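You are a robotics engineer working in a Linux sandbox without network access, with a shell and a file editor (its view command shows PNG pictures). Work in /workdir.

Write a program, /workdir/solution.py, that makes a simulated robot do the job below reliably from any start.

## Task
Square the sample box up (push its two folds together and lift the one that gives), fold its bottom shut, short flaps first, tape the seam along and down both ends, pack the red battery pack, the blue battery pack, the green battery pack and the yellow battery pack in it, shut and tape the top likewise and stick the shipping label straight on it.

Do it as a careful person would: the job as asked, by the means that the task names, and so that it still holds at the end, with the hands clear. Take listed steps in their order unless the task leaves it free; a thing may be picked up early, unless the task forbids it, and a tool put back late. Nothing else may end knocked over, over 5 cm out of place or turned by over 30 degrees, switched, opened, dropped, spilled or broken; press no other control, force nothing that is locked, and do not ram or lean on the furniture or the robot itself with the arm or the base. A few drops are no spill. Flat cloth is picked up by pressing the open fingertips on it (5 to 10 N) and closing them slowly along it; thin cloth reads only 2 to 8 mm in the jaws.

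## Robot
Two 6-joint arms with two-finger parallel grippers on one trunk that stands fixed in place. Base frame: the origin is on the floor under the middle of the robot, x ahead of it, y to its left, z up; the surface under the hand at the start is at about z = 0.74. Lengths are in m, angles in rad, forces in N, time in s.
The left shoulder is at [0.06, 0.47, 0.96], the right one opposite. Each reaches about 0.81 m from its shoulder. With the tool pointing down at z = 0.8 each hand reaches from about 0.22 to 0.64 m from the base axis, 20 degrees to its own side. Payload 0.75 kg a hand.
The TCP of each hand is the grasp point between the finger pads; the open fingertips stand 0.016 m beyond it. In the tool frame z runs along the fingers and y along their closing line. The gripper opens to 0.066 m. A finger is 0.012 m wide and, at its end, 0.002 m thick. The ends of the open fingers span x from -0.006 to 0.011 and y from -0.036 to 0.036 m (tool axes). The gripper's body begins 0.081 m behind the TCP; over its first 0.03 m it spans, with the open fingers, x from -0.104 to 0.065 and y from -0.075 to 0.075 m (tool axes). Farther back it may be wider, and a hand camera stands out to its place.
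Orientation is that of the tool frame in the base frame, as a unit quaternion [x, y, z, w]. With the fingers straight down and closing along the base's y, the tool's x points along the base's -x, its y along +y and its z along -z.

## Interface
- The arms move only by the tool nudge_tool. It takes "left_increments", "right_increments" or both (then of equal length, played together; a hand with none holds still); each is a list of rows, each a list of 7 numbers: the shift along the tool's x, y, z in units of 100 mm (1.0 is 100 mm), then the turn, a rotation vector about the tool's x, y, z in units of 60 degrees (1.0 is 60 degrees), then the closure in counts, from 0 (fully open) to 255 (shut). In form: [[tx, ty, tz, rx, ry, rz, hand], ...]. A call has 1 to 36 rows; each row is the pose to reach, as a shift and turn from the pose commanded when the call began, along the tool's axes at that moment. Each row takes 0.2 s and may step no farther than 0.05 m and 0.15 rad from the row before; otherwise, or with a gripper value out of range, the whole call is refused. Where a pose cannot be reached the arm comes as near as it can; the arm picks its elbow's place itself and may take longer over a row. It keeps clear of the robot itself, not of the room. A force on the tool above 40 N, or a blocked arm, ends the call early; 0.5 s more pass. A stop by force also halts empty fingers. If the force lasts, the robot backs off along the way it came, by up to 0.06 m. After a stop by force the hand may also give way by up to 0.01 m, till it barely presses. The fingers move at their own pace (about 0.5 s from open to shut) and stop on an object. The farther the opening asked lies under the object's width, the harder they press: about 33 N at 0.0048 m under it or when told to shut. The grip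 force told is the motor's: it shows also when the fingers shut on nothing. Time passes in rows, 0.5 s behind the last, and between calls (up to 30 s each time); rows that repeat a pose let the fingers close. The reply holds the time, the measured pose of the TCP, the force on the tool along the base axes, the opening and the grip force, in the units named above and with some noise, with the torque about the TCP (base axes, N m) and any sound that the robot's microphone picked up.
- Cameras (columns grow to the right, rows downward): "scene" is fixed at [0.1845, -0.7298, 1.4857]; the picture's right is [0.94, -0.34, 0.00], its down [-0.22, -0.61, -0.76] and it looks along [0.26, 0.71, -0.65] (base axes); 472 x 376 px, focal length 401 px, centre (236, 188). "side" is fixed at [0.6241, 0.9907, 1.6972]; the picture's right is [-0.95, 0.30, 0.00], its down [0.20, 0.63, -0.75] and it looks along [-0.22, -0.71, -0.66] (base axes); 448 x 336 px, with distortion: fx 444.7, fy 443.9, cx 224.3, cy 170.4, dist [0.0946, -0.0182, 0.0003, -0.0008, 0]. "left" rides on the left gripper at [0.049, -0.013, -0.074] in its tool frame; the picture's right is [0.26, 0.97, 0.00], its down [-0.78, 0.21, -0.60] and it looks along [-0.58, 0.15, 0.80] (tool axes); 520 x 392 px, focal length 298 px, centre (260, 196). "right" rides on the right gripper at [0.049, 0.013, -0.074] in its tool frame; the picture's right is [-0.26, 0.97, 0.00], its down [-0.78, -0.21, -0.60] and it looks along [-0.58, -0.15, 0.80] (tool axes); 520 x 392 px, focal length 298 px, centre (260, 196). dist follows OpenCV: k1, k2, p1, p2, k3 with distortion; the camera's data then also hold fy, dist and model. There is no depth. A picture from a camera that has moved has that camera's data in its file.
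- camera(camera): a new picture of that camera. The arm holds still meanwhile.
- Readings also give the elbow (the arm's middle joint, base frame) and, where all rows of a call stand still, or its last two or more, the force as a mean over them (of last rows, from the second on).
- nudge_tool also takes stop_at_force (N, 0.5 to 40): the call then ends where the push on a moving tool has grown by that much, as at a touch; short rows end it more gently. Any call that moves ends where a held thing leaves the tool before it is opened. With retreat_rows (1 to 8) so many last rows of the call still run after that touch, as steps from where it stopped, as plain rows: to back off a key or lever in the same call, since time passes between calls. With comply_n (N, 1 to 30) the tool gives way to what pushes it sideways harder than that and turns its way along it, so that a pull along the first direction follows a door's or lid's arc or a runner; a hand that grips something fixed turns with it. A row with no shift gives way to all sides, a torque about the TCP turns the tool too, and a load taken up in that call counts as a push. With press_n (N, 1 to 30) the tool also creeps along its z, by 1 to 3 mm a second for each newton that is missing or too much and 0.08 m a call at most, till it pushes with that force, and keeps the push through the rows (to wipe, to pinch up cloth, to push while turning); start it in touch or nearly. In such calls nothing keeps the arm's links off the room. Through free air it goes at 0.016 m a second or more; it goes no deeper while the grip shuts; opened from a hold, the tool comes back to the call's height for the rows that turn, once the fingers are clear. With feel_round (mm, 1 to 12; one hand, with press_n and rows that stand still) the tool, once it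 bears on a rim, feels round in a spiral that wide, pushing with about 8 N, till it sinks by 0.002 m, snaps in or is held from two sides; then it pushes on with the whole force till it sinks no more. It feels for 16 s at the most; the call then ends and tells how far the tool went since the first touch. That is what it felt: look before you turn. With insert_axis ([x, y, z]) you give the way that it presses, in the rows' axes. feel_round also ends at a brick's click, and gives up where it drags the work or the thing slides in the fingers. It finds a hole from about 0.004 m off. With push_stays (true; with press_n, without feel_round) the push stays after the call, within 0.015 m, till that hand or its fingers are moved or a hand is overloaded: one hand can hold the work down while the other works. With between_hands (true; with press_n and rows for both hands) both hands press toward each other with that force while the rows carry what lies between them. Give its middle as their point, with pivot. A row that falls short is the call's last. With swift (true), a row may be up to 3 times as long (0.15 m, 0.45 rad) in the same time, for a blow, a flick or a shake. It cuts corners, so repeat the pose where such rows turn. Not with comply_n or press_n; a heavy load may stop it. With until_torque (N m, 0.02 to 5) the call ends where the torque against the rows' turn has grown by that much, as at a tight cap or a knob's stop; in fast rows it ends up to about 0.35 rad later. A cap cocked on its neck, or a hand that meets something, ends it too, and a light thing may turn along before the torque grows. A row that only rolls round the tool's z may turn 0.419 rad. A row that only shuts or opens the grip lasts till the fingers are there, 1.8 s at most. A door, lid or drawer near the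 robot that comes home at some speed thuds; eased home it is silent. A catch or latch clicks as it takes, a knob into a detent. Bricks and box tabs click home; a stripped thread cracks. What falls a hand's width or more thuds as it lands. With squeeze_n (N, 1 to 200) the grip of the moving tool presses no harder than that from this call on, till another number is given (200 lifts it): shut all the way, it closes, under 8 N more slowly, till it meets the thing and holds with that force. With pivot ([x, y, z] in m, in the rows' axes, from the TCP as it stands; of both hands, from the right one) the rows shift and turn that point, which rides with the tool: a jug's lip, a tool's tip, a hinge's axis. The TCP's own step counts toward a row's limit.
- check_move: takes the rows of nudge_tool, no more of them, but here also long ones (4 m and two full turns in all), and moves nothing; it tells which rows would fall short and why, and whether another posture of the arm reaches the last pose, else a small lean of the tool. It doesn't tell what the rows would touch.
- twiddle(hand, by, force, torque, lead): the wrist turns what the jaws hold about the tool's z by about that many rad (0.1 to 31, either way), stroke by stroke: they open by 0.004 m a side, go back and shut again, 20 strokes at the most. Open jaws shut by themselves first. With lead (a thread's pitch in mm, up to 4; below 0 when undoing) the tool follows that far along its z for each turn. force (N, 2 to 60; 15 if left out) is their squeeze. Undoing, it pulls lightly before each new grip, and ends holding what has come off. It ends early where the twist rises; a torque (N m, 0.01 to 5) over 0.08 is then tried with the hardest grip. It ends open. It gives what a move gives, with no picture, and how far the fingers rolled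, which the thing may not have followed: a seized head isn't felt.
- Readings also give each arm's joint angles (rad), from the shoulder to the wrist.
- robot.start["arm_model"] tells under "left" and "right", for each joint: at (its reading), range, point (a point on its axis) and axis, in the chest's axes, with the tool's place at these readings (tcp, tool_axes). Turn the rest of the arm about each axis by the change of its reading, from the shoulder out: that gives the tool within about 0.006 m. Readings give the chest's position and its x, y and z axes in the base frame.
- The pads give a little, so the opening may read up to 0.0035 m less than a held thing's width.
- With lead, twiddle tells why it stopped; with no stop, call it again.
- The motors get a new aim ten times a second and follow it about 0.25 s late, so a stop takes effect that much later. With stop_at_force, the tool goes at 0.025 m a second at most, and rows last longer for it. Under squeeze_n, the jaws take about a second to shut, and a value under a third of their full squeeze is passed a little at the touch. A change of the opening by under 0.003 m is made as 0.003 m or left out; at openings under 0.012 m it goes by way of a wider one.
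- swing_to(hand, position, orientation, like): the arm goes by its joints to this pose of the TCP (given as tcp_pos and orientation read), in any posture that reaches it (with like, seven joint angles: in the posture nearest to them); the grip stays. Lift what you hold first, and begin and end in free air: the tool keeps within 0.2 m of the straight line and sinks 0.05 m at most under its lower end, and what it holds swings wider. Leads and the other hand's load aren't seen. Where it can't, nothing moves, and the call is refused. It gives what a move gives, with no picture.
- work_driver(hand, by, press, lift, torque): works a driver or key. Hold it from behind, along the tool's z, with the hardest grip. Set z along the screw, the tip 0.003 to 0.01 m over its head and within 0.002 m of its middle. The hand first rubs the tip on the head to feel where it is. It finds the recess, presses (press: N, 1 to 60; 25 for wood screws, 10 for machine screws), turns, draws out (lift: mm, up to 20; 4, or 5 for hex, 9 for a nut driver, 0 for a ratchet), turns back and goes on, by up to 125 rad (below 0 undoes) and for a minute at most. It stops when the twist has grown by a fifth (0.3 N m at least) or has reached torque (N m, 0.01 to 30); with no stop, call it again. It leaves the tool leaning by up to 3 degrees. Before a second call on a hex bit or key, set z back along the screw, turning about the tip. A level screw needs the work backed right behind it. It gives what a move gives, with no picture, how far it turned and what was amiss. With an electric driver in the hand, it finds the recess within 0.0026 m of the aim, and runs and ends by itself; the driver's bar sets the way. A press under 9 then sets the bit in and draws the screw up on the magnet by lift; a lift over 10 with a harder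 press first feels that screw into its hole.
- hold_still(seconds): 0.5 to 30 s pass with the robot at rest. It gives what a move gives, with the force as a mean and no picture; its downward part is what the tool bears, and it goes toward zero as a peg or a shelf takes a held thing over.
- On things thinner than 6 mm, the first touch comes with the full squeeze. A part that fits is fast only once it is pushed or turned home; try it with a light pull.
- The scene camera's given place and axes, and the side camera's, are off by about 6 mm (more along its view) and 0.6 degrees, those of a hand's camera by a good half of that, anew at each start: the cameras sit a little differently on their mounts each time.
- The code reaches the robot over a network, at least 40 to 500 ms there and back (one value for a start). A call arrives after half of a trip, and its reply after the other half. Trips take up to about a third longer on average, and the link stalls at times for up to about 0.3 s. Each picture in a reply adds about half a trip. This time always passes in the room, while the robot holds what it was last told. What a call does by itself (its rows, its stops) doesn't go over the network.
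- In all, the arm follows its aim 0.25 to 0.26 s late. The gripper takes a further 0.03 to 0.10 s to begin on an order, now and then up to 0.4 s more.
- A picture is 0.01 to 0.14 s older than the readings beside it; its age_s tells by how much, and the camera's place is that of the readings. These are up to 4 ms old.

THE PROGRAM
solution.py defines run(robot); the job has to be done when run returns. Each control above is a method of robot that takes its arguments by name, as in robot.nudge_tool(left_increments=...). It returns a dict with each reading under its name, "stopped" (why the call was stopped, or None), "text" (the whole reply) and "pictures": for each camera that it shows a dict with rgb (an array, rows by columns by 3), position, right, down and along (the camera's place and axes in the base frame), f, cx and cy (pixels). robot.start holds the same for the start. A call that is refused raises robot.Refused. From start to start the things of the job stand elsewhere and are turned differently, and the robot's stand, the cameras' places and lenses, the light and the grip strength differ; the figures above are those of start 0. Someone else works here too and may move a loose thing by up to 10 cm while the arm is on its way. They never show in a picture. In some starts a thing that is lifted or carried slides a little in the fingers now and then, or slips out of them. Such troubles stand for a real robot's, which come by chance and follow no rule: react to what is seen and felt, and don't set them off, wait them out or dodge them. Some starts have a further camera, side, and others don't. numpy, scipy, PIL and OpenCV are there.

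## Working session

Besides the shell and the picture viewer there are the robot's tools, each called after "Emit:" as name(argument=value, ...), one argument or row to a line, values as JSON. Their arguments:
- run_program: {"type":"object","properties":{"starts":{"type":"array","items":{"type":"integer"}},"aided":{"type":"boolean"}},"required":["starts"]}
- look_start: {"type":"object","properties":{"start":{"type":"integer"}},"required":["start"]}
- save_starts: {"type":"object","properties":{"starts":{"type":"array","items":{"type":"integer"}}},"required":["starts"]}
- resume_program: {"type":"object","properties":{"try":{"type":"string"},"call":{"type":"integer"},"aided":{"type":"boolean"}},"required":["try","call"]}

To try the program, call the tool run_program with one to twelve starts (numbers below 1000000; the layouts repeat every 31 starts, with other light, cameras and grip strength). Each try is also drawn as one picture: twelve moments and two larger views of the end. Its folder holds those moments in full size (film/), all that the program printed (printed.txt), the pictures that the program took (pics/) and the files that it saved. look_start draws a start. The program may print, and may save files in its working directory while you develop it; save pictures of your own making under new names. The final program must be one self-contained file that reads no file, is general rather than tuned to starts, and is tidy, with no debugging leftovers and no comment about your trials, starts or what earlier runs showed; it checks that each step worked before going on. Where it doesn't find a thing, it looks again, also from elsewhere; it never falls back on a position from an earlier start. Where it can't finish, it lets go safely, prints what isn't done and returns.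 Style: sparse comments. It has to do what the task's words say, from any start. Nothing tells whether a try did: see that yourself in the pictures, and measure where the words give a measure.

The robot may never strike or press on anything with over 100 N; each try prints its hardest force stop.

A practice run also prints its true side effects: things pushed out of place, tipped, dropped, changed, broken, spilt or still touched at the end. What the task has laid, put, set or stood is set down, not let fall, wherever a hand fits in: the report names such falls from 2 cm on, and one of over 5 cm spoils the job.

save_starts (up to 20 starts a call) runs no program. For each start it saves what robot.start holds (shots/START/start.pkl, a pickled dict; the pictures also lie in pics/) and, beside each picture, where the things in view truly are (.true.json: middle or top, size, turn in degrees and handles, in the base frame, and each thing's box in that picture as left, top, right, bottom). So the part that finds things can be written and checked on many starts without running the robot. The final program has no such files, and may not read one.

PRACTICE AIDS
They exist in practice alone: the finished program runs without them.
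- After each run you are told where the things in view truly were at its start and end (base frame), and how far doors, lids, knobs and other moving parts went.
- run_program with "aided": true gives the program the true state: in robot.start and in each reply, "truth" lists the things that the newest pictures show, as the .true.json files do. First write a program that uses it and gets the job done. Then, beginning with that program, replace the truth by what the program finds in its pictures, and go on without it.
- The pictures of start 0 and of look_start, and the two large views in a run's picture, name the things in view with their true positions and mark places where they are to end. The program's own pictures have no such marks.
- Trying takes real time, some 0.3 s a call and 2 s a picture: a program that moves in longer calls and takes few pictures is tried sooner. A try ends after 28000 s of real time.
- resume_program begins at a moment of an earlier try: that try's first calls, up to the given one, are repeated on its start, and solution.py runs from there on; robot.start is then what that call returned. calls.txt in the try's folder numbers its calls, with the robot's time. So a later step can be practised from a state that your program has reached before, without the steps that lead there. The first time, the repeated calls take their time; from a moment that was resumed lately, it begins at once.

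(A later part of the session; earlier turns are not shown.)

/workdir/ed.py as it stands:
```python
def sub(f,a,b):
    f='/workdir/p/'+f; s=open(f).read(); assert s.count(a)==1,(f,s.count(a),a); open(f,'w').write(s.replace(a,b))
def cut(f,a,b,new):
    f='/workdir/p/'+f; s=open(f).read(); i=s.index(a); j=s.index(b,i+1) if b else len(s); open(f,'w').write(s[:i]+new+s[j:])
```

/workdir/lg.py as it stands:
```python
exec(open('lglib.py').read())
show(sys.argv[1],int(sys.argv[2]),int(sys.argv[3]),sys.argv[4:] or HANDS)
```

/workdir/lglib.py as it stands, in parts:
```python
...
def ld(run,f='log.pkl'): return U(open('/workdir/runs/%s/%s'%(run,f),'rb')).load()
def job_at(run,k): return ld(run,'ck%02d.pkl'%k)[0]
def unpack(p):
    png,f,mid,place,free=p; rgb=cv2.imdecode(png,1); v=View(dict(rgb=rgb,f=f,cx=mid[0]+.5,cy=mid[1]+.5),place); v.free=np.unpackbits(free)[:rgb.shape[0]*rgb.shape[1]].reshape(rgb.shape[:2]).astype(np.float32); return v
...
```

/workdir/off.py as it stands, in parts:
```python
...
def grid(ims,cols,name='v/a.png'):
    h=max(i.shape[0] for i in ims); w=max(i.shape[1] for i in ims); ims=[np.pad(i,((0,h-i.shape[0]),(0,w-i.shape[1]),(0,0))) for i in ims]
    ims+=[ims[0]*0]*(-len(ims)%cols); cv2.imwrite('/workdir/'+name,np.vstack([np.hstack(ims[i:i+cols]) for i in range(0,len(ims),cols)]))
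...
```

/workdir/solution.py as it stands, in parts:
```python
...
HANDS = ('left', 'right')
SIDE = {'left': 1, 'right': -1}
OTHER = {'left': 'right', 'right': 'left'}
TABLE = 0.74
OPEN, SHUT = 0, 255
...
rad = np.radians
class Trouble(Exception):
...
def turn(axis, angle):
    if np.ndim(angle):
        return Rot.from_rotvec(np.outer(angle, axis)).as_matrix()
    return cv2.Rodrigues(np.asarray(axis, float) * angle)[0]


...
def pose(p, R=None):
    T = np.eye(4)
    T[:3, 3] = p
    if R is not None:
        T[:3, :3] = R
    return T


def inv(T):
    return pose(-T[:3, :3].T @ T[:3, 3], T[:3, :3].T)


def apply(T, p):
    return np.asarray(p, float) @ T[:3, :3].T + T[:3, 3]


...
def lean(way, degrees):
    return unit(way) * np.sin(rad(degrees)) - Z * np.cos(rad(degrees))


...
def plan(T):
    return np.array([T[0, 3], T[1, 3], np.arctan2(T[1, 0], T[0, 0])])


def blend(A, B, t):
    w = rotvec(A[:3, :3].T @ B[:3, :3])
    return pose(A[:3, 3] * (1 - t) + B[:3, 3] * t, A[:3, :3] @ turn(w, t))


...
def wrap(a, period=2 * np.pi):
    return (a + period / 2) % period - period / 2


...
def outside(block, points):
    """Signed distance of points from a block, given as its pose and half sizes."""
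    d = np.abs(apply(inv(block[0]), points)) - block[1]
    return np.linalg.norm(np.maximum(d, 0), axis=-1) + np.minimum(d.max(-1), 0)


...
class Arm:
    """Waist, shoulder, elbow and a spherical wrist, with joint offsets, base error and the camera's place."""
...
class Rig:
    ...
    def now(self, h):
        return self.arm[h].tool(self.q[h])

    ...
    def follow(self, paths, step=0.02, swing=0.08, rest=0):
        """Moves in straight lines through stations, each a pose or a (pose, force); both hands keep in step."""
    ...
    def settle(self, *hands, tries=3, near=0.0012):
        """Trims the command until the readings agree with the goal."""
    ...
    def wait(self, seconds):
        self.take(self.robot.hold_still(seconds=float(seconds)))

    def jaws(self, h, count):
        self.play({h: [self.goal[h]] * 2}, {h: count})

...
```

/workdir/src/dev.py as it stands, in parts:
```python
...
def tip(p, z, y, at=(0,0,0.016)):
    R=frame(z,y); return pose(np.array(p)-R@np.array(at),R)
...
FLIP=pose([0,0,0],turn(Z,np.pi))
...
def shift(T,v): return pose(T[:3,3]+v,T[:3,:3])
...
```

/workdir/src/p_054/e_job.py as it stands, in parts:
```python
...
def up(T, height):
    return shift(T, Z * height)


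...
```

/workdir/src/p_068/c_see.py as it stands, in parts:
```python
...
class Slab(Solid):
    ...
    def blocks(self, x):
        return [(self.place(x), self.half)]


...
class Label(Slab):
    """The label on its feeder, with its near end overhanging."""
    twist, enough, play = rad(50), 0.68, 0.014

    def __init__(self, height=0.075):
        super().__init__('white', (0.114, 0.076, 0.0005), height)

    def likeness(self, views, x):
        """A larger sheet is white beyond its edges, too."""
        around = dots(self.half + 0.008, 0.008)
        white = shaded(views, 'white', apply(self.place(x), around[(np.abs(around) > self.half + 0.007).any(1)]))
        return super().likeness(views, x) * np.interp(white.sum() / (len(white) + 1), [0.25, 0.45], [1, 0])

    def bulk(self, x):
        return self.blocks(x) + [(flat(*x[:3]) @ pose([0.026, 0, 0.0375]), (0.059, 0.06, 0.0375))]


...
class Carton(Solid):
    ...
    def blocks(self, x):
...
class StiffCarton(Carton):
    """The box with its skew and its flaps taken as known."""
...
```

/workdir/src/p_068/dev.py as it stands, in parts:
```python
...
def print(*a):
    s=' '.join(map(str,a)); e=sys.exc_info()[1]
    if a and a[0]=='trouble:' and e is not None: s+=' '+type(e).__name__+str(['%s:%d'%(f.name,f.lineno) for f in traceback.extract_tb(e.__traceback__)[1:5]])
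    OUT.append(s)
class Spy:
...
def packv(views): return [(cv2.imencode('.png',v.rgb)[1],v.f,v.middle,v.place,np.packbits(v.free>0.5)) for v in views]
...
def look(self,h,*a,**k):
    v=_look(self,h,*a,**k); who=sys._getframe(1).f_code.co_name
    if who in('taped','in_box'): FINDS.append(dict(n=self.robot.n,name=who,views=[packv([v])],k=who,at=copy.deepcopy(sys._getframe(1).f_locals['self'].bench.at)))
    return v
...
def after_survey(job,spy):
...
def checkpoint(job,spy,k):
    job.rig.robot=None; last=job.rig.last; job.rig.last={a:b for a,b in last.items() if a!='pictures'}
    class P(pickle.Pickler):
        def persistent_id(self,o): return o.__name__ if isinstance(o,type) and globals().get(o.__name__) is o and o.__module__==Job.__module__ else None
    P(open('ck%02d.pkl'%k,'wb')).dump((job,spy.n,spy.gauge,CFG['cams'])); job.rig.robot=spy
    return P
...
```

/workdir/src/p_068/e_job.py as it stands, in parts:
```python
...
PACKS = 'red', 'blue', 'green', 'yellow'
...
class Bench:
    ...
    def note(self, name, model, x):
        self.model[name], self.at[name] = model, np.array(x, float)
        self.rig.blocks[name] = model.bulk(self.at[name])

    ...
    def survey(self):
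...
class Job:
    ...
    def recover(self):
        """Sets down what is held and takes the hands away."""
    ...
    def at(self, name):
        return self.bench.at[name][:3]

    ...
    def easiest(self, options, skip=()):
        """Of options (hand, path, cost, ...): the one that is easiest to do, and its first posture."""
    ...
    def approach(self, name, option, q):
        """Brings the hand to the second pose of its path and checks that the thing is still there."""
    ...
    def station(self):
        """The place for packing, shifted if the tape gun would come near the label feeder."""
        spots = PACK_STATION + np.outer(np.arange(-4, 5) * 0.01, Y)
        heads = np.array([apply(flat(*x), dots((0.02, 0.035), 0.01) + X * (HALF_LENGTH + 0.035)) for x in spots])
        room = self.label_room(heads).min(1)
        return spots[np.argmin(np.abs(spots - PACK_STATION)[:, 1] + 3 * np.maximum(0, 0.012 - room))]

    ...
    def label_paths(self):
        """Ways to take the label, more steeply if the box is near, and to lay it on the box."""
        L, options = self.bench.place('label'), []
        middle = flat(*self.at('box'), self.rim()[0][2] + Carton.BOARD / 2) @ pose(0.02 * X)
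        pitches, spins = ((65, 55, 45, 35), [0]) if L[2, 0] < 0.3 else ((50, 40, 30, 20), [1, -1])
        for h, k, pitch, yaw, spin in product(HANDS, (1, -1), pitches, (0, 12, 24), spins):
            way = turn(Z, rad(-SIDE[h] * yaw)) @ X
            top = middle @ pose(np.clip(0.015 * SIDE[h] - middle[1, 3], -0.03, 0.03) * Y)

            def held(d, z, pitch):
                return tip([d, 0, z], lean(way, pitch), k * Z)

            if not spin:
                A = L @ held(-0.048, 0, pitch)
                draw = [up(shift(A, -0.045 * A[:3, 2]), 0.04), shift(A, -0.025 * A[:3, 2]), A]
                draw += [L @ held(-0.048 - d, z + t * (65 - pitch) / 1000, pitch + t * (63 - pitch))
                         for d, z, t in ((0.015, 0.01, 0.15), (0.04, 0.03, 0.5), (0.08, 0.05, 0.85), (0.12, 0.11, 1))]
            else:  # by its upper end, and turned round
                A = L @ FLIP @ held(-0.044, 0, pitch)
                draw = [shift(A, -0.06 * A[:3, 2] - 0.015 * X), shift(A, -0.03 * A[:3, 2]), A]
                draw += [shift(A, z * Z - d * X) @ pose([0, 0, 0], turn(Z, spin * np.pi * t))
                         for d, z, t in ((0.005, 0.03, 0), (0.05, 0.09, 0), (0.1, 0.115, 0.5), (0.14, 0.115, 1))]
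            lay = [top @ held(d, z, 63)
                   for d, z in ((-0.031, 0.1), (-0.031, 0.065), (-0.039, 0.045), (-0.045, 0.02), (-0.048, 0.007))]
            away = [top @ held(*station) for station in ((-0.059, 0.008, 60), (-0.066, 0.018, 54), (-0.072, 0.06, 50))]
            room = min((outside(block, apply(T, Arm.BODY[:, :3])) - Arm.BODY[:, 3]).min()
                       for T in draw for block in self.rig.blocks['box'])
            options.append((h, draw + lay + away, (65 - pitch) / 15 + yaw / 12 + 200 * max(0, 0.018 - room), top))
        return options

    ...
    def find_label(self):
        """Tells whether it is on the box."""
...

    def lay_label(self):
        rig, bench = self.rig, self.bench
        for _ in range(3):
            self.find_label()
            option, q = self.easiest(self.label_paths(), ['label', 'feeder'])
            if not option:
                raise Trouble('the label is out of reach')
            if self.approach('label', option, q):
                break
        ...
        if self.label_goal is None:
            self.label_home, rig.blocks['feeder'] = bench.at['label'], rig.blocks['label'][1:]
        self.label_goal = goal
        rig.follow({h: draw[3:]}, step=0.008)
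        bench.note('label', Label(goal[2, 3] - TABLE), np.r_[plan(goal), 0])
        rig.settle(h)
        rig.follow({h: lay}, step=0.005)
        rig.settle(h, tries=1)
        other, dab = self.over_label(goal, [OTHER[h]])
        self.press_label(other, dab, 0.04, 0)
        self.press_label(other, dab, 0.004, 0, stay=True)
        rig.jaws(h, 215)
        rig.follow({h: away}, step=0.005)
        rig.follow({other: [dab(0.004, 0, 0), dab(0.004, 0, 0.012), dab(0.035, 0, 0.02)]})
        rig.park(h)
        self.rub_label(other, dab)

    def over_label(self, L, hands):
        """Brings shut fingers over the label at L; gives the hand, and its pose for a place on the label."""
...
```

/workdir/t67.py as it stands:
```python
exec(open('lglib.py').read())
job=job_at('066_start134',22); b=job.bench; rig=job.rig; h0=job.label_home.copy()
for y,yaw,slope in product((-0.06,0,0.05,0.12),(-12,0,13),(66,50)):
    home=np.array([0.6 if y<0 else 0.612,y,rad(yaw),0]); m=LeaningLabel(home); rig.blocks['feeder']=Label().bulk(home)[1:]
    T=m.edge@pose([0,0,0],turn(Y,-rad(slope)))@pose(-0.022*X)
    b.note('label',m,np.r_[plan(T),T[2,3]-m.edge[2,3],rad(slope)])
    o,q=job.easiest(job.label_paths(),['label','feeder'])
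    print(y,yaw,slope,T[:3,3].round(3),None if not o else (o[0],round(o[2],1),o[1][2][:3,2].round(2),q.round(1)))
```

```bash
cd /workdir; sed -n '/== 1 /,/== 4/p' runs/068_start176/out.txt | cut -c1-150 | head -60; for s in 162 182 185; do echo "#### $s"; sed -n '/== 22/,$p' runs/068_start$s/out.txt | cut -c1-170 | head -22; done
```

```text
== 1 clear the place for the box [70] t=128
  [76] yellow k=0 looks=1 share 0.90 at 466.8 39.6 8.4 -0.4 | err 0.2 -0.2 -0.3 -0.4
  [86] near yellow True share 1.00 moved 0.5 -0.2 0.1 -0.1
  [104] yellow k=0 looks=1 share 0.96 at 328.4 212.0 90.5 -0.2 | err 0.8 0.4 -0.1 -0.2
  [110] blue k=0 looks=1 share 0.89 at 328.0 111.0 -0.1 -1.0 | err -0.1 0.4 0.2 -1.0
  [117] near blue True share 1.00 moved 0.5 -0.3 -0.0 -0.1
  [133] blue k=0 looks=1 share 0.88 at 308.8 320.9 -0.2 -0.8 | err 0.6 0.2 0.1 -0.8
  [139] red k=0 looks=1 share 0.97 at 321.9 3.5 26.3 -0.9 | err 0.4 -0.1 -0.4 -0.9
  [148] near red True share 1.00 moved 0.7 0.1 0.0 -0.1
  [165] red k=0 looks=1 share 0.85 at 328.8 210.3 90.5 -0.7 | err 1.2 -0.3 -0.2 -0.7
== 2 bring the box to its place [166] t=311
  [173] box k=0 looks=1 share 0.47 at 386.4 -258.0 -116.7 0.7 88.0 -0.0 -0.0 0.0 -0.1 | err -0.3 -0.3 0.0 0.7 0.0 -0.0 -0.0 0.0 -0.1
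  [183] near box True share 0.44 moved 1.7 2.0 -0.4 -0.0
  [193] box k=0 looks=1 share 0.47 at 382.6 -208.5 -124.2 0.7 88.0 -0.0 0.0 0.0 -0.1 | err -0.7 -0.8 -0.1 0.8 0.0 -0.0 -0.1 nan -0.1
  [203] near box True share 0.43 moved 2.3 1.8 -0.3 -0.0
  [213] box k=0 looks=1 share 0.53 at 390.4 -177.8 -131.2 -1.2 88.0 -0.0 0.0 0.0 -0.1 | err 0.6 -0.4 -0.0 -1.2 0.1 -0.0 -0.1 nan -0.1
  [223] near box True share 0.45 moved -0.0 3.8 -0.2 0.0
  [233] box k=0 looks=1 share 0.52 at 386.9 -173.3 -131.3 -1.3 88.0 -0.0 -0.0 0.0 -0.1 | err 0.9 -0.5 -0.1 -1.3 0.1 -0.0 -0.1 nan -0.1
  [244] near box True share 0.43 moved -0.3 4.0 -0.2 0.1
  [254] box k=0 looks=1 share 0.51 at 386.5 -183.1 -125.6 -1.2 88.0 -0.0 -0.0 0.0 -0.1 | err 0.8 -0.4 -0.0 -1.2 0.1 -0.0 -0.1 nan -0.1
  [265] near box True share 0.43 moved -0.6 3.9 -0.2 0.1
  [275] box k=0 looks=1 share 0.47 at 391.9 -179.5 -120.3 -0.6 88.0 -0.0 -0.0 0.0 -0.1 | err 0.4 -0.4 -0.1 -0.7 0.1 -0.0 -0.1 nan -0.1
  [284] near box True share 0.46 moved -0.0 3.2 -0.2 0.0
trouble: the flat box does not come to its place Trouble['bring_box:1675']
  [300] box k=0 looks=1 share 0.39 at 371.0 -172.0 -106.2 0.5 88.0 -0.0 -0.0 0.0 -0.2 | err -0.2 -0.8 -0.0 0.4 0.1 -0.0 -0.1 nan -0.2
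  [306] box k=0 looks=1 share 0.40 at 371.0 -172.0 -106.3 0.6 88.0 -0.0 0.0 0.0 -0.2 | err -0.3 -0.8 -0.0 0.6 0.1 -0.0 -0.1 nan -0.2
  [316] near box True share 0.44 moved 1.3 2.9 -0.2 -0.0
  [326] box k=0 looks=1 share 0.46 at 376.5 -171.7 -95.8 1.1 88.0 -0.0 0.0 0.0 -0.2 | err -0.1 -1.3 0.2 1.1 0.1 -0.0 -0.1 nan -0.2
== 3 fetch the far packs [327] t=613
  [333] green k=0 looks=1 share 0.82 at 647.6 -53.7 56.1 -1.1 | err 0.5 0.5 0.4 -1.1
trouble: the green is out of reach Trouble['tidy:1528', 'set_aside:1516', 'drag:1587']
  [345] box k=0 looks=1 share 0.48 at 376.4 -167.8 -96.0 1.3 88.0 -0.1 0.0 0.0 -0.2 | err -0.2 2.6 0.1 1.3 0.1 -0.1 -0.1 nan -0.2
  [351] green k=0 looks=1 share 0.88 at 647.4 -53.8 56.3 -1.2 | err 0.3 0.4 0.6 -1.2
trouble: the green is out of reach Trouble['tidy:1528', 'set_aside:1516', 'drag:1587']
  [363] box k=0 looks=1 share 0.49 at 376.6 -171.6 -96.0 0.6 88.0 -0.1 0.0 0.0 -0.2 | err -0.1 -1.2 0.1 0.6 0.1 -0.1 -0.1 nan -0.2
  [369] green k=0 looks=1 share 0.86 at 647.6 -53.7 56.3 -1.2 | err 0.5 0.5 0.6 -1.2
trouble: the green is out of reach Trouble['tidy:1528', 'set_aside:1516', 'drag:1587']
  [381] box k=0 looks=1 share 0.49 at 376.6 -168.2 -96.0 1.4 88.0 -0.1 0.1 0.0 -0.2 | err -0.1 2.2 0.1 1.4 0.1 -0.1 -0.0 nan -0.2
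  [387] green k=0 looks=1 share 0.86 at 647.7 -53.9 56.2 -1.2 | err 0.6 0.3 0.6 -1.2
trouble: the green is out of reach Trouble['tidy:1528', 'set_aside:1516', 'drag:1587']
  [399] box k=0 looks=1 share 0.47 at 376.3 -171.4 -96.0 0.7 88.0 -0.1 0.1 0.0 -0.2 | err -0.3 -1.0 0.1 0.7 0.1 -0.1 -0.0 nan -0.2
  [405] green k=0 looks=1 share 0.88 at 647.5 -53.9 56.3 -1.2 | err 0.4 0.3 0.6 -1.2
trouble: the green is out of reach Trouble['tidy:1528', 'set_aside:1516', 'drag:1587']
  [417] box k=0 looks=1 share 0.47 at 376.5 -171.4 -95.9 0.4 88.0 -0.1 0.1 0.0 -0.2 | err -0.1 -1.0 0.2 0.4 0.1 -0.1 -0.0 nan -0.2
  [423] green k=0 looks=1 share 0.91 at 647.6 -53.7 56.3 -1.2 | err 0.5 0.5 0.6 -1.2
trouble: the green is out of reach Trouble['tidy:1528', 'set_aside:1516', 'drag:1587']
FAILED Trouble('all attempts have failed') [('attempt', 1300)]
#### 162
== 22 stick the label on [939] t=1840
  [942] label k=0 looks=1 share 1.00 at 615.0 29.3 20.0 1.1 | err -0.7 0.4 0.3 0.8
  [952] near label True share 0.91 moved -1.1 -2.1 -0.2 0.0
   [957] ['stick_label:2268', 'lay_label:2304'] stopped in row 6 (right hand): the held thing left the tool; the commanded pose is now the measured one
trouble: stopped in row 6 (right hand): the held thing left the tool; the commanded pose is now the measured one Trouble['stick_label:2268', 'lay_label:2304', 'follow:358
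  [970] box k=0 looks=1 share 0.51 at 368.8 -6.9 1.7 -0.2 -2.7 90.0 90.0 90.0 90.0 | err -0.4 -0.6 -0.3 -0.1 -0.5 -0.3 -0.3 -0.0 -1.0
  [973] label k=0 looks=1 share 0.98 at 599.0 23.6 19.6 0.9 | err -1.6 0.6 -1.1 1.7
  [976] label k=0 looks=1 share 0.94 at 598.4 23.8 19.6 0.8 | err -2.2 0.9 -1.1 1.6
  [984] near label True share 0.67 moved -1.6 -3.1 0.8 0.0
   [991] ['stick_label:2268', 'lay_label:2304'] stopped in row 5 (right hand): the held thing left the tool; the commanded pose is now the measured one
trouble: stopped in row 5 (right hand): the held thing left the tool; the commanded pose is now the measured one Trouble['stick_label:2268', 'lay_label:2304', 'follow:358
  [1004] box k=0 looks=1 share 0.49 at 369.1 -6.8 1.8 -0.1 -2.7 90.0 90.0 90.0 90.0 | err -0.2 -0.5 -0.2 -0.1 -0.5 -0.3 -0.3 -0.0 -1.0
  [1007] label k=2 looks=1 share 0.98 at 580.4 20.9 17.6 -14.7 87.3 | err -2.2 0.9 -0.1 3.1 0.0
  [1010] label k=0 looks=1 share 0.99 at 580.6 20.4 17.6 -15.7 87.4 | err -2.0 0.3 -0.1 2.1 0.0
  [1018] near label True share 0.94 moved 1.0 -0.9 -0.1 -1.3
   [1023] ['stick_label:2268', 'lay_label:2304'] stopped in row 6 (right hand): the held thing left the tool; the commanded pose is now the measured one
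trouble: stopped in row 6 (right hand): the held thing left the tool; the commanded pose is now the measured one Trouble['stick_label:2268', 'lay_label:2304', 'follow:358
  [1036] box k=0 looks=1 share 0.49 at 369.0 -6.9 1.8 -0.4 -2.7 90.0 90.0 90.0 90.0 | err -0.2 -0.6 -0.2 -0.3 -0.5 -0.3 -0.3 -0.0 -1.0
  [1039] label k=0 looks=1 share 0.98 at 553.9 23.7 19.8 -27.7 51.9 | err -2.7 1.5 0.1 2.0 0.0
  [1042] label k=0 looks=1 share 0.96 at 554.1 23.4 19.9 -28.6 51.9 | err -2.5 1.2 0.2 1.1 0.0
trouble: the label is out of reach Trouble['stick_label:2268', 'lay_label:2290']
  [1054] box k=0 looks=1 share 0.51 at 369.2 -6.8 1.8 -0.1 -2.8 90.0 90.0 90.0 90.0 | err -0.0 -0.5 -0.2 -0.0 -0.5 -0.3 -0.3 -0.0 -1.0
#### 182
== 22 stick the label on [878] t=1694
  [881] label k=0 looks=1 share 1.00 at 660.2 112.4 -0.7 1.1 | err -1.0 0.0 -0.1 0.9
  [892] near label True share 0.84 moved -4.3 1.1 -0.6 -0.2
  [1005] label k=1 looks=2 share 0.00 at 660.8 112.3 -0.6 -0.0 | err -0.4 -0.1 -0.0 -0.3
trouble: the label is not on the box Trouble['stick_label:2270']
  [1017] box k=0 looks=1 share 0.58 at 365.5 -16.7 0.9 -0.1 -2.5 90.0 90.0 90.0 90.0 | err 0.3 -0.5 0.2 -0.1 0.1 -0.3 -0.2 -0.0 -0.0
  [1020] label k=0 looks=1 share 1.00 at 660.4 112.7 -0.6 1.0 | err -0.8 0.3 -0.0 0.8
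  [1023] label k=0 looks=1 share 1.00 at 660.1 112.8 -0.6 1.0 | err -1.1 0.4 -0.0 0.8
  [1033] near label True share 0.84 moved -3.5 -0.4 -0.0 -0.2
  [1072] label k=0 looks=1 share 1.00 at 387.2 15.4 1.5 1.1 | err -0.1 -0.7 0.1 0.3
DONE t=2094
#### 185
== 22 stick the label on [989] t=2019
  [992] label k=0 looks=1 share 1.00 at 679.8 263.4 1.0 1.5 | err -0.8 0.1 -0.5 1.3
  [1003] near label True share 0.92 moved -4.0 0.8 0.2 -0.3
   [1007] ['stick_label:2268', 'lay_label:2299'] stopped in row 1 (left hand): the force on the tool passed its limit at 46 N (the readings are from after the stop); the 
trouble: stopped in row 1 (left hand): the force on the tool passed its limit at 46 N (the readings are from after the stop); the commanded pose is now the measured one T
  [1020] box k=0 looks=1 share 0.51 at 372.6 -7.7 5.4 -1.1 -2.9 90.0 90.0 90.0 90.0 | err 0.5 0.3 0.1 -1.0 -0.2 -0.3 -0.2 -0.0 -0.0
  [1023] label k=0 looks=1 share 1.00 at 680.0 263.7 1.0 1.5 | err -0.7 0.3 -0.5 1.3
  [1031] near label True share 0.94 moved -4.0 0.3 0.2 -0.3
  [1068] label k=0 looks=1 share 1.00 at 392.0 15.2 4.9 1.5 | err 0.2 0.5 -0.6 -0.2
DONE t=2189
```

```bash
cd /workdir; python3 lg.py 068_start185 1000 1008 left | cut -c1-170; python3 lg.py 068_start185 1030 1040 left | cut -c1-170; python3 lg.py 068_start182 890 900 left | cut -c1-170; sed -n '/== 9 /,/== 10/p;/== 20 /,/== 21/p' runs/068_start185/out.txt | cut -c1-150; cat fv.py
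```

```text
1000 stick_label:2268,lay_label:2291 | l at [609 262 820] miss [0 0 -7] rot [0 0 0] push [0 0 0] F [0 0 -2] w 65.9  
1001 stick_label:2268,lay_label:2291 | l at [610 262 825] miss [1 0 -2] rot [0 0 0] push [0 0 0] F [3 -2 -2] w 65.9  
1002 stick_label:2268,lay_label:2291 | l at [610 261 826] miss [1 -1 -1] rot [0 0 0] push [0 0 0] F [2 -1 -2] w 65.9  
1004 stick_label:2268,lay_label:2297 | l at [610 261 826] miss [1 -1 -1] rot [0 0 0] push [0 0 0] F [1 0 -1] w 25.9  
1005 stick_label:2268,lay_label:2298 | l at [630 261 826] miss [-2 -1 10] rot [0 0 0] push [0 0 0] F [-10 3 4] w 25.9  
1006 stick_label:2268,lay_label:2299 | l at [630 261 825] miss [-1 -2 9] rot [0 -1 0] push [0 0 0] F [-27 8 17] w 25.0  
1007 stick_label:2268,lay_label:2299 | l at [630 260 825] miss [-1 -2 9] rot [0 -1 0] push [0 0 0] F [-11 3 7] w 25.6 stopped in row 1 (left hand): the force on the tool 
1008 recover:1307,lift:1319 | l at [591 259 927] miss [2 -1 11] rot [-1 -1 0] push [0 0 0] F [3 -1 -2] w 25.9  
1030 stick_label:2268,lay_label:2291 | l at [609 263 823] miss [0 1 -4] rot [0 1 0] push [0 0 0] F [-1 0 -1] w 65.9  
1032 stick_label:2268,lay_label:2297 | l at [609 262 824] miss [0 0 -3] rot [0 0 0] push [0 0 0] F [1 0 -1] w 25.9  
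1033 stick_label:2268,lay_label:2298 | l at [632 262 822] miss [0 -1 5] rot [0 0 0] push [0 0 0] F [-3 1 0] w 25.9  
1034 stick_label:2268,lay_label:2299 | l at [632 262 817] miss [0 0 1] rot [1 0 -1] push [0 0 0] F [-1 1 2] w 25.9  
1035 stick_label:2268,lay_label:2299 | l at [632 263 817] miss [0 0 1] rot [0 0 0] push [0 0 0] F [-1 1 2] w 25.9  
1036 stick_label:2268,lay_label:2300 | l at [633 263 817] miss [1 1 1] rot [0 0 0] push [0 0 0] F [-10 4 6] w 2.2  
1037 stick_label:2268,lay_label:2304 | l at [463 182 929] miss [103 170 -5] rot [-1 0 -2] push [0 0 0] F [-1 2 1] w 0.3  
1038 stick_label:2268,lay_label:2304 | l at [359 13 933] miss [-1 1 -1] rot [0 0 1] push [0 0 0] F [0 4 1] w 0.3  right wall 88
1039 stick_label:2268,lay_label:2306 | l at [359 12 933] miss [0 0 0] rot [0 0 0] push [0 0 0] F [0 3 0] w 0.3  right wall 88
1040 stick_label:2268,lay_label:2307 | l at [345 12 845] miss [2 2 5] rot [0 -1 0] push [0 0 0] F [0 3 5] w 0.3  right wall 88
890 stick_label:2268,lay_label:2291 | l at [591 114 826] miss [1 0 0] rot [-1 0 0] push [0 0 0] F [2 -3 -2] w 65.9  
891 stick_label:2268,lay_label:2291 | l at [591 114 826] miss [1 1 0] rot [-1 0 0] push [0 0 0] F [2 -3 -1] w 65.9  
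893 stick_label:2268,lay_label:2297 | l at [591 116 827] miss [1 2 0] rot [0 0 0] push [0 0 0] F [1 -1 -1] w 25.9  
894 stick_label:2268,lay_label:2298 | l at [611 115 828] miss [-1 2 12] rot [0 0 0] push [0 0 0] F [-2 2 1] w 25.9  
895 stick_label:2268,lay_label:2299 | l at [615 111 827] miss [3 -2 11] rot [0 -1 0] push [0 0 0] F [-4 4 6] w 25.0  
896 stick_label:2268,lay_label:2299 | l at [615 111 827] miss [3 -2 11] rot [0 -1 0] push [0 0 0] F [-4 2 10] w 24.6  
897 stick_label:2268,lay_label:2299 | l at [616 111 827] miss [4 -2 11] rot [0 -1 0] push [0 0 0] F [-3 0 12] w 24.2  
898 stick_label:2268,lay_label:2300 | l at [612 111 815] miss [0 -2 -1] rot [0 0 0] push [0 0 0] F [-1 -2 7] w 0.0  
899 stick_label:2268,lay_label:2304 | l at [415 64 918] miss [61 50 -17] rot [1 1 -1] push [0 0 0] F [-1 2 1] w 0.0  right wall 87
900 stick_label:2268,lay_label:2304 | l at [353 19 922] miss [-1 6 -13] rot [1 0 0] push [0 0 0] F [0 3 1] w 0.0  right wall 87
== 9 tape the bottom [306] t=629
  [310] gun k=0 looks=1 share 0.90 at 550.8 -406.3 8.3 -0.3 | err 1.2 -0.4 0.8 -0.3
  [320] near gun True share 0.81 moved -1.1 0.2 -0.1 0.0
  [331] in hand: roller [-0.8  0.9 -9.8] turn [0.  3.  0.5] true: centre [-0. -0. -1.] handle [-0.  2. -1.] share 0.62 [-1. -0.] True
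  [335] near box True share 0.68 moved 0.3 1.2 -0.1 -0.2
  [344] in hand: roller [-0.  0.  0.] turn [0. 0. 0.] true: centre [-0.  0. -2.] handle [-0.  1.  0.] share 0.69 [-0.  0.] True
   [376] ['tape:2135', 'lay_strip:2208'] heard: snap
  [382] in hand: roller [-0.  0.  0.] turn [0. 0. 0.] true: centre [ 3.  2. -3.] handle [ 3.  4. -1.] share 0.70 [ 3. -1.] True
  [397] box k=0 looks=1 share 0.51 at 367.5 -38.0 -0.6 0.4 2.3 90.0 90.0 90.0 90.0 | err 0.5 -0.3 -0.1 -0.4 -0.1 -0.3 -0.3 -0.5 -0.3
trouble: the tape does not hold the seam and both ends Trouble['tape:2138']
  [415] box k=0 looks=1 share 0.53 at 367.7 -38.0 -0.5 0.4 2.3 90.0 90.0 90.0 90.0 | err 0.7 -0.2 -0.0 -0.4 -0.1 -0.3 -0.3 -0.5 -0.3
  [425] gun k=0 looks=1 share 0.92 at 559.4 -403.8 11.7 -0.5 | err 0.8 0.9 0.2 -0.5
  [435] near gun True share 0.71 moved -0.8 -0.5 0.0 0.0
  [446] in hand: roller [ 0.4  0.7 -9. ] turn [0.  2.9 0.4] true: centre [-1. -0. -2.] handle [ 0.  2. -1.] share 0.68 [-0.  0.] True
  [450] near box True share 0.61 moved -2.8 1.1 -0.1 -0.0
  [459] in hand: roller [0. 0. 0.] turn [0. 0. 0.] true: centre [-0.  0. -2.] handle [-0.  1. -0.] share 0.60 [-0.  0.] True
   [491] ['tape:2135', 'lay_strip:2208'] heard: snap
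  [497] in hand: roller [0. 0. 0.] turn [0. 0. 0.] true: centre [ 4.  1. -2.] handle [ 4.  3. -1.] share 0.59 [ 3. -1.] True
  [512] box k=0 looks=1 share 0.51 at 368.1 -37.8 -0.6 0.4 2.3 90.0 90.0 90.0 90.0 | err 0.8 -0.3 -0.1 -0.4 0.3 -0.3 -0.3 -0.4 -0.2
== 10 put the tape gun back [519] t=1059
== 20 tape the top [767] t=1561
  [771] gun k=0 looks=1 share 0.92 at 567.0 -401.8 10.3 -0.3 | err 1.4 -0.1 0.8 -0.3
  [780] near gun True share 0.72 moved -1.2 -0.1 -0.1 0.0
  [791] in hand: roller [ -1.2   0.8 -10.7] turn [0.1 3.2 0.4] true: centre [-1.  0. -2.] handle [ 0.  1. -1.] share 0.64 [-2. -0.] True
  [795] near box True share 0.65 moved -1.0 -0.2 0.5 -0.4
  [804] in hand: roller [0. 0. 0.] turn [0. 0. 0.] true: centre [ 5.  0. -2.] handle [ 5.  1. -0.] share 0.62 [5. 1.] True
   [838] ['tape:2135', 'lay_strip:2210'] heard: snap
  [842] in hand: roller [0. 0. 0.] turn [0. 0. 0.] true: centre [10. -4. 17.] handle [11.  4. -1.] share 0.36 [-1. -2.] True
  [857] box k=0 looks=1 share 0.53 at 372.1 -7.3 5.3 -1.1 -2.9 90.0 90.0 90.0 90.0 | err 0.5 0.1 -0.3 -1.0 -0.8 -0.3 -0.2 -0.0 -0.0
trouble: the tape does not hold the seam and both ends Trouble['tape:2138']
  [872] box k=0 looks=1 share 0.52 at 371.9 -7.0 5.3 -1.2 -2.9 90.0 90.0 90.0 90.0 | err 0.4 0.5 -0.3 -1.1 -0.8 -0.3 -0.2 -0.0 -0.0
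  [879] gun k=0 looks=1 share 0.92 at 579.0 -400.0 10.4 -0.5 | err 1.5 0.6 0.9 -0.5
  [885] near gun True share 0.78 moved -1.3 0.1 -0.0 0.1
  [896] in hand: roller [-0.8  0.8 -9.4] turn [0.  3.  0.4] true: centre [-0.  1. -2.] handle [ 0.  2. -1.] share 0.61 [-1.  0.] True
  [900] near box True share 0.56 moved -1.0 0.6 -0.2 0.2
  [909] in hand: roller [-0.  0.  0.] turn [0. 0. 0.] true: centre [-0. -0. -2.] handle [-1.  1. -0.] share 0.69 [-0.  0.] True
   [923] ['tape:2135', 'lay_strip:2191'] heard: snap, rip
   [942] ['tape:2135', 'lay_strip:2208'] heard: snap
  [948] in hand: roller [-0.  0.  0.] turn [0. 0. 0.] true: centre [ 5.  2. -3.] handle [ 5.  4. -1.] share 0.55 [ 3. -0.] True
  [963] box k=1 looks=1 share 0.49 at 371.6 -7.9 5.7 -1.1 -2.9 90.0 90.0 90.0 90.0 | err -0.4 0.0 0.4 -1.0 -0.3 -0.3 -0.2 -0.0 -0.0
== 21 put the tape gun back [970] t=1987
exec(open('lglib.py').read())
if __name__=='__main__' and sys.argv[0]=='fv.py':
    ims=[]
    for run,n in zip(sys.argv[1::2],sys.argv[2::2]):
        f=getf(run,int(n)); ims+=overlay(f,[f['x']]+([tru(f)] if f['true'] is not None else []),float(os.environ.get('S',1.3)))
    grid(ims,2)
```

```bash
cd /workdir; cat > t68.py <<'E'
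exec(open('lglib.py').read())
run='068_start185'; L,F=ld(run); job=job_at(run,22); ims=[]
for f in F:
    if f['name']=='taped':
        v=unpack(f['views'][0][0]); im=v.rgb[...,::-1].copy(); cv2.putText(im,str(f['n']),(5,20),0,0.7,(0,255,0),2); ims.append(im)
print(len(ims)); grid(ims[:12],3)
E
python3 t68.py
```

```text
10
```

View /workdir/v/a.png

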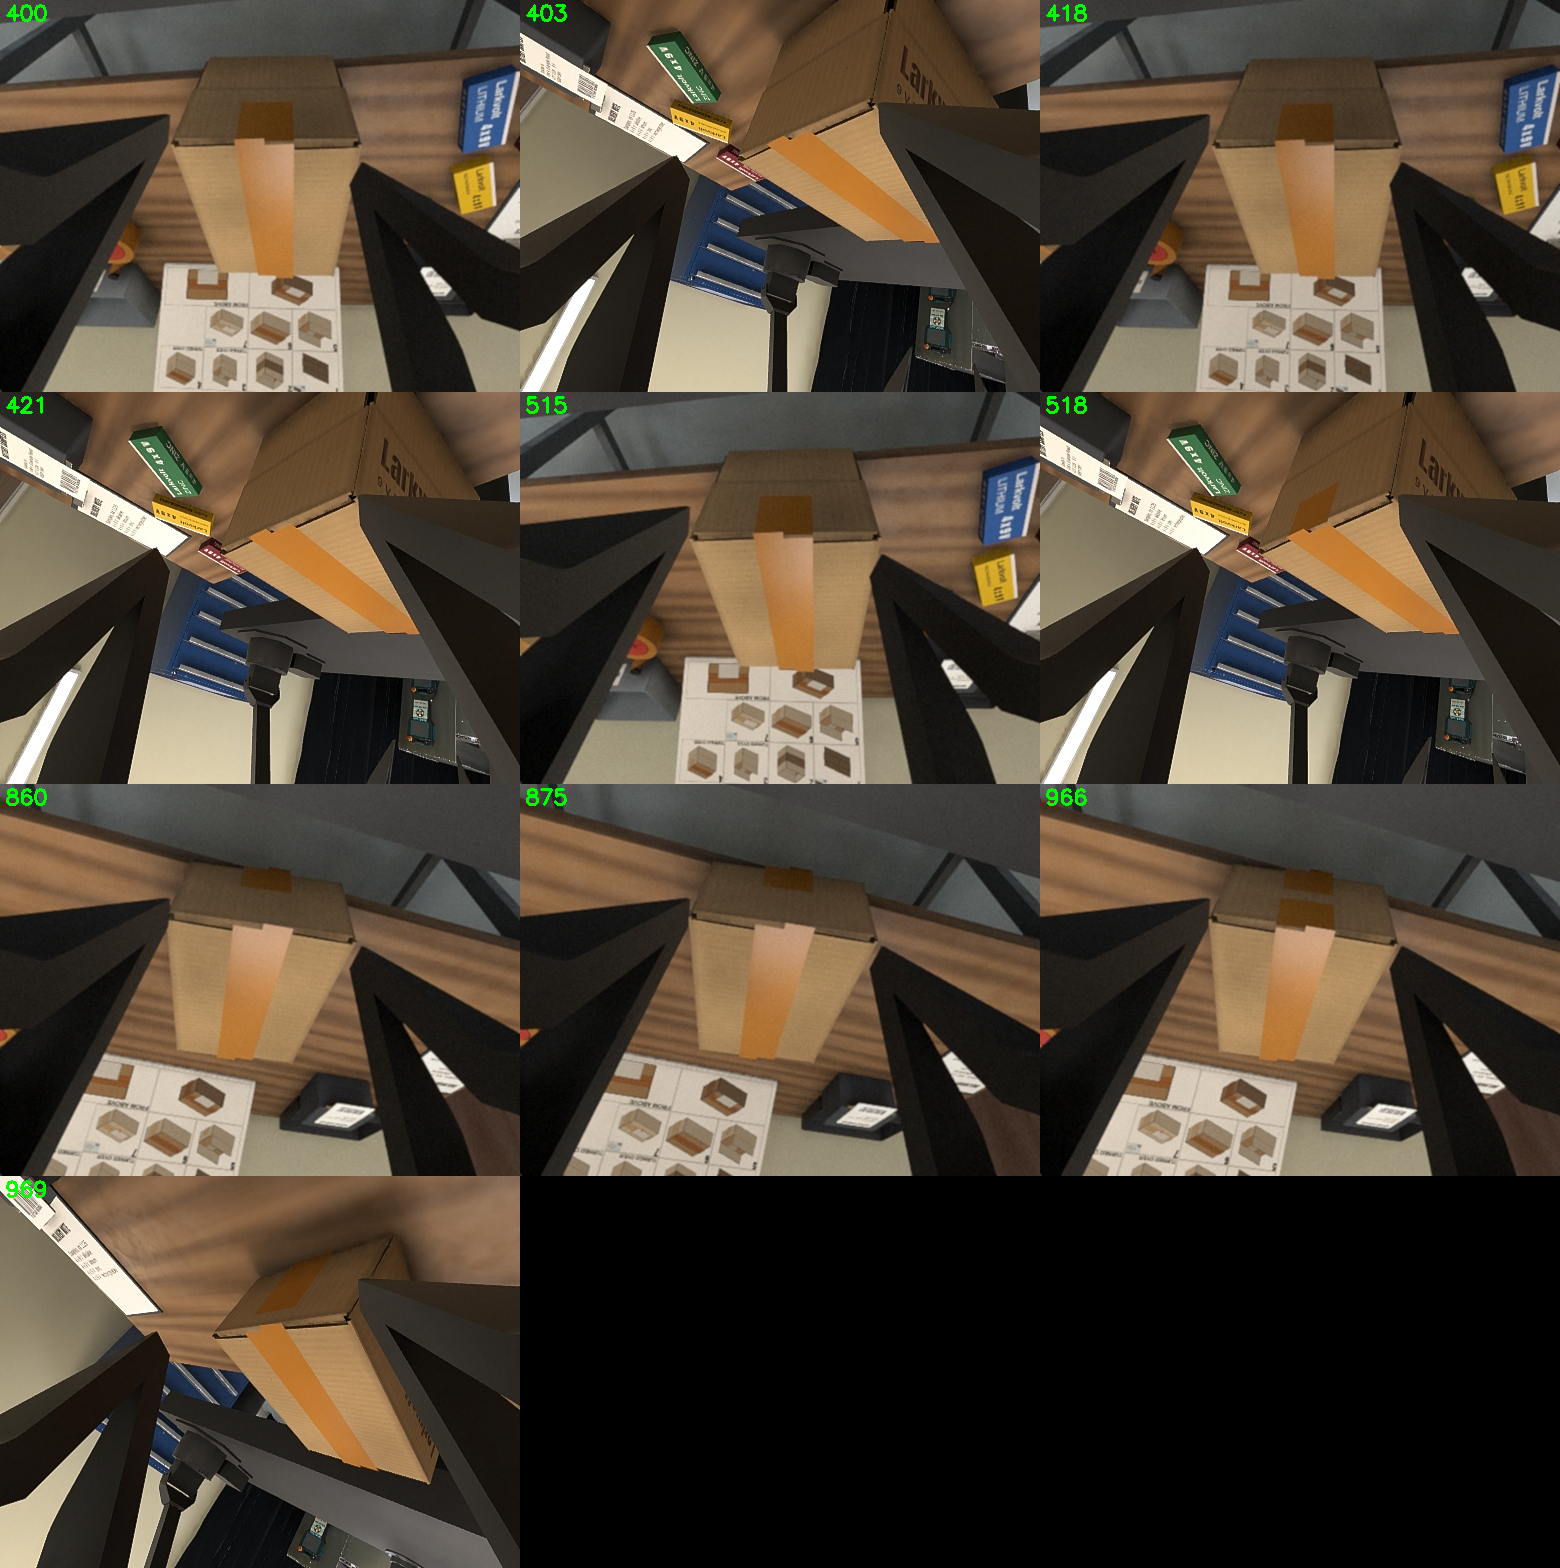

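```bash
cd /workdir; cat > e.py <<'E'
from ed import *
cut('e_job.py',"        pitches, spins = ((65, 55, 45, 35)","            room = min((outside(block, apply(T, Arm.BODY",'''        pitches, spins = ((65, 55, 45, 35), [0]) if L[2, 0] < 0.3 else ((50, 40, 30, 20), [1, -1])
        for h, k, pitch, yaw, spin in product(HANDS, (1, -1), pitches, (0, 12, 24), spins):
            way = turn(Z, rad(SIDE[h] * yaw * (1 if spin else -1))) @ X
            top = middle @ pose(np.clip(0.015 * SIDE[h] - middle[1, 3], -0.03, 0.03) * Y)

            def held(d, z, pitch):
                return tip([Label.PINCH + d, 0, z], lean(way, pitch), k * Z)

            if not spin:
                A = L @ held(0, 0, pitch)
                draw = [up(shift(A, -0.053 * A[:3, 2]), 0.04), shift(A, -0.033 * A[:3, 2]), A]
                draw += [L @ held(-d, z + t * (65 - pitch) / 1000, pitch + t * (63 - pitch))
                         for d, z, t in ((0.015, 0.01, 0.15), (0.04, 0.03, 0.5), (0.08, 0.05, 0.85), (0.12, 0.11, 1))]
            else:  # by its upper end, and turned round
                A = L @ FLIP @ held(0, 0, pitch)
                draw = [shift(A, -0.06 * A[:3, 2] - 0.015 * X), shift(A, -0.033 * A[:3, 2]), A]
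                draw += [shift(A, z * Z - d * X) @ pose([0, 0, 0], turn(Z, spin * np.pi * t))
                         for d, z, t in ((0.005, 0.03, 0), (0.05, 0.09, 0), (0.1, 0.115, 0.5), (0.14, 0.115, 1))]
            lay = [top @ held(d, z, 63) for d, z in ((0.017, 0.1), (0.017, 0.063), (0.009, 0.043), (0.003, 0.02), (0, 0.007))]
            away = [top @ held(*station) for station in ((-0.019, 0.008, 60), (-0.026, 0.018, 54), (-0.032, 0.06, 50))]
''')
cut('e_job.py',"    def lay_label(self):","        other, dab = self.over_label(goal, [OTHER[h]])",'''    def take_label(self):
        """Gives the hand, and its ways to lay the label and to leave it."""
        rig, bench = self.rig, self.bench
        for _ in range(3):
            self.find_label()
            option, q = self.easiest(self.label_paths(), ['label', 'feeder'])
            if not option:
                raise Trouble('the label is out of reach')
            if self.approach('label', option, q):
                break
        else:
            raise Trouble('the label is not where it was seen')
        h, path, _, goal = option
        rig.jaws(h, 150)
        for share in (0.25, 0.45, 0.7, 1):
            rig.follow({h: blend(path[1], path[2], share)}, step=0.004)
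            rig.settle(h, tries=2, near=0.0025)
        rig.jaws(h, SHUT)
        if self.label_goal is None:
            self.label_home, rig.blocks['feeder'] = bench.at['label'], rig.blocks['label'][1:]
        self.label_goal = goal
        rig.follow({h: path[3:8]}, step=0.008)
        bench.note('label', Label(goal[2, 3] - TABLE), np.r_[plan(goal), 0])
        rig.settle(h)
        return h, path[8:12], path[12:]

    def lay_label(self):
        rig, (h, lay, away) = self.rig, self.take_label()
        rig.follow({h: lay}, step=0.005)
        rig.settle(h, tries=1)
''')
sub('e_job.py',"other, dab = self.over_label(goal, [OTHER[h]])","other, dab = self.over_label(self.label_goal, [OTHER[h]])")
sub('c_see.py',"    twist, enough, play = rad(50), 0.68, 0.014\n","    PINCH = -0.04\n    twist, enough, play = rad(50), 0.68, 0.014\n")
E
cat ed.py; python3 e.py; sed -n '/def label_paths/,/def stick_label/p' p/e_job.py | tail -8;  sed -n '/def lay_label/,/def over_label/p' p/e_job.py
cat > p/x2.py <<'E'


def main(robot):
    spy=Spy(robot); job=Job(spy); CFG['cams']=list(robot.start['pictures']); spy.rig=rig=job.rig; b=job.bench
    b.survey(); after_survey(job,spy); rig.blocks['flat']=rig.blocks['box']
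    b.note('box',StiffCarton('upright',90),np.r_[job.station(),0,0,[np.pi/2]*4]); checkpoint(job,spy,22)
    for n in PACKS: rig.blocks[n]=[]
    print('== label')
    for k in range(3):
        try: h,lay,away=job.take_label(); break
        except Trouble as t: print('trouble:',t); job.recover()
    else: return
    rig.blocks['box']=[]
    for k in range(2):
        v=rig.look(OTHER[h],apply(job.label_goal,[0,0,0.08]),None,0.24); T=inv(job.label_goal)@spy.gauge
        t=[t for t in spy.truth if t['name']=='shipping label'][-1]
        FINDS.append(dict(n=spy.n,name='inhand',views=[packv([v])],goal=job.label_goal,tool=rig.now(h),true=t,gauge=spy.gauge))
        print('DONE',h,'label at',(apply(T,t['centre'])*1000).round(),'yaw %.0f'%np.degrees(wrap(rad(t['yaw']+90)+plan(T)[2],np.pi)),t['n'],spy.n)
        rig.wait(6)
E
cd p; cat [a-h]_*.py dev.py x2.py > ../solution.py; echo "CFG.update(fix=False)" >> ../solution.py; cd ..; python3 -m py_compile solution.py; timeout 300 python3 t67.py | cut -c1-90; python3 dry.py 11 2>&1 | cut -c1-200
```

```text
def sub(f,a,b):
    f='/workdir/p/'+f; s=open(f).read(); assert s.count(a)==1,(f,s.count(a),a); open(f,'w').write(s.replace(a,b))
def cut(f,a,b,new):
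    f='/workdir/p/'+f; s=open(f).read(); i=s.index(a); j=s.index(b,i+1) if b else len(s); open(f,'w').write(s[:i]+new+s[j:])
            lay = [top @ held(d, z, 63) for d, z in ((0.017, 0.1), (0.017, 0.063), (0.009, 0.043), (0.003, 0.02), (0, 0.007))]
            away = [top @ held(*station) for station in ((-0.019, 0.008, 60), (-0.026, 0.018, 54), (-0.032, 0.06, 50))]
            room = min((outside(block, apply(T, Arm.BODY[:, :3])) - Arm.BODY[:, 3]).min()
                       for T in draw for block in self.rig.blocks['box'])
            options.append((h, draw + lay + away, (65 - pitch) / 15 + yaw / 12 + 200 * max(0, 0.018 - room), top))
        return options

    def stick_label(self):
    def lay_label(self):
        rig, (h, lay, away) = self.rig, self.take_label()
        rig.follow({h: lay}, step=0.005)
        rig.settle(h, tries=1)
        other, dab = self.over_label(self.label_goal, [OTHER[h]])
        self.press_label(other, dab, 0.04, 0)
        self.press_label(other, dab, 0.004, 0, stay=True)
        rig.jaws(h, 215)
        rig.follow({h: away}, step=0.005)
        rig.follow({other: [dab(0.004, 0, 0), dab(0.004, 0, 0.012), dab(0.035, 0, 0.02)]})
        rig.park(h)
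        self.rub_label(other, dab)

    def over_label(self, L, hands):
-0.06 -12 66 [ 0.559 -0.051  0.795] ('right', 2.0, array([ 0.31,  0.1 , -0.95]), array([ 0
-0.06 -12 50 [ 0.554 -0.05   0.798] ('right', 3.0, array([ 0.49, -0.1 , -0.87]), array([ 0
-0.06 0 66 [ 0.558 -0.06   0.795] ('right', 1.7, array([ 0.44,  0.  , -0.9 ]), array([ 0.8
-0.06 0 50 [ 0.553 -0.06   0.798] ('right', 3.0, array([ 0.5 ,  0.  , -0.87]), array([ 0.9
-0.06 13 66 [ 0.559 -0.069  0.795] ('right', 1.7, array([ 0.43,  0.1 , -0.9 ]), array([ 0.
-0.06 13 50 [ 0.554 -0.071  0.798] ('right', 2.3, array([ 0.33,  0.08, -0.94]), array([ 0.
0 -12 66 [0.571 0.009 0.795] ('left', 2.3, array([ 0.57, -0.12, -0.81]), array([ 0.9,  0.9
0 -12 50 [0.566 0.01  0.798] None
0 0 66 [0.57  0.    0.795] ('right', 3.3, array([ 0.59,  0.1 , -0.8 ]), array([ 0.9,  0.8,
0 0 50 [0.565 0.    0.798] None
0 13 66 [ 0.571 -0.009  0.795] ('right', 2.3, array([ 0.57,  0.13, -0.81]), array([ 0.9,  
0 13 50 [ 0.566 -0.011  0.798] ('right', 4.0, array([ 0.48,  0.18, -0.86]), array([ 0.8,  
0.05 -12 66 [0.571 0.059 0.795] ('left', 2.3, array([ 0.57, -0.12, -0.81]), array([ 0.8,  
0.05 -12 50 [0.566 0.06  0.798] ('left', 3.0, array([ 0.49, -0.1 , -0.87]), array([ 0.8,  
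0.05 0 66 [0.57  0.05  0.795] ('left', 2.3, array([ 0.59,  0.  , -0.81]), array([ 0.9,  0.
0.05 0 50 [0.565 0.05  0.798] ('left', 3.0, array([ 0.5 ,  0.  , -0.87]), array([ 0.8,  0.
0.05 13 66 [0.571 0.041 0.795] ('left', 2.7, array([ 0.46, -0.03, -0.89]), array([ 0.8,  0
0.05 13 50 [0.566 0.039 0.798] None
0.12 -12 66 [0.571 0.129 0.795] ('left', 1.0, array([ 0.27, -0.06, -0.96]), array([ 0.6,  
0.12 -12 50 [0.566 0.13  0.798] ('left', 2.3, array([ 0.33, -0.07, -0.94]), array([ 0.7,  
0.12 0 66 [0.57  0.12  0.795] ('left', 1.0, array([ 0.28,  0.  , -0.96]), array([ 0.7,  0.
0.12 0 50 [0.565 0.12  0.798] ('left', 2.3, array([ 0.34,  0.  , -0.94]), array([ 0.7,  0.
0.12 13 66 [0.571 0.111 0.795] ('left', 1.7, array([ 0.43,  0.1 , -0.9 ]), array([ 0.8,  0
0.12 13 50 [0.566 0.109 0.798] ('left', 3.0, array([ 0.49,  0.11, -0.87]), array([ 0.8,  0
#### layout 11
  packs [('r', 0.28, 0.29, 90, 2), ('b', 0.32, 0.19, 10, 1), ('g', 0.28, 0.29, -90, 1), ('y', 0.56, -0.2, 90, 1)]
  32 s cpu, 994 s robot, box [ 0.365 -0.015  0.035]
```

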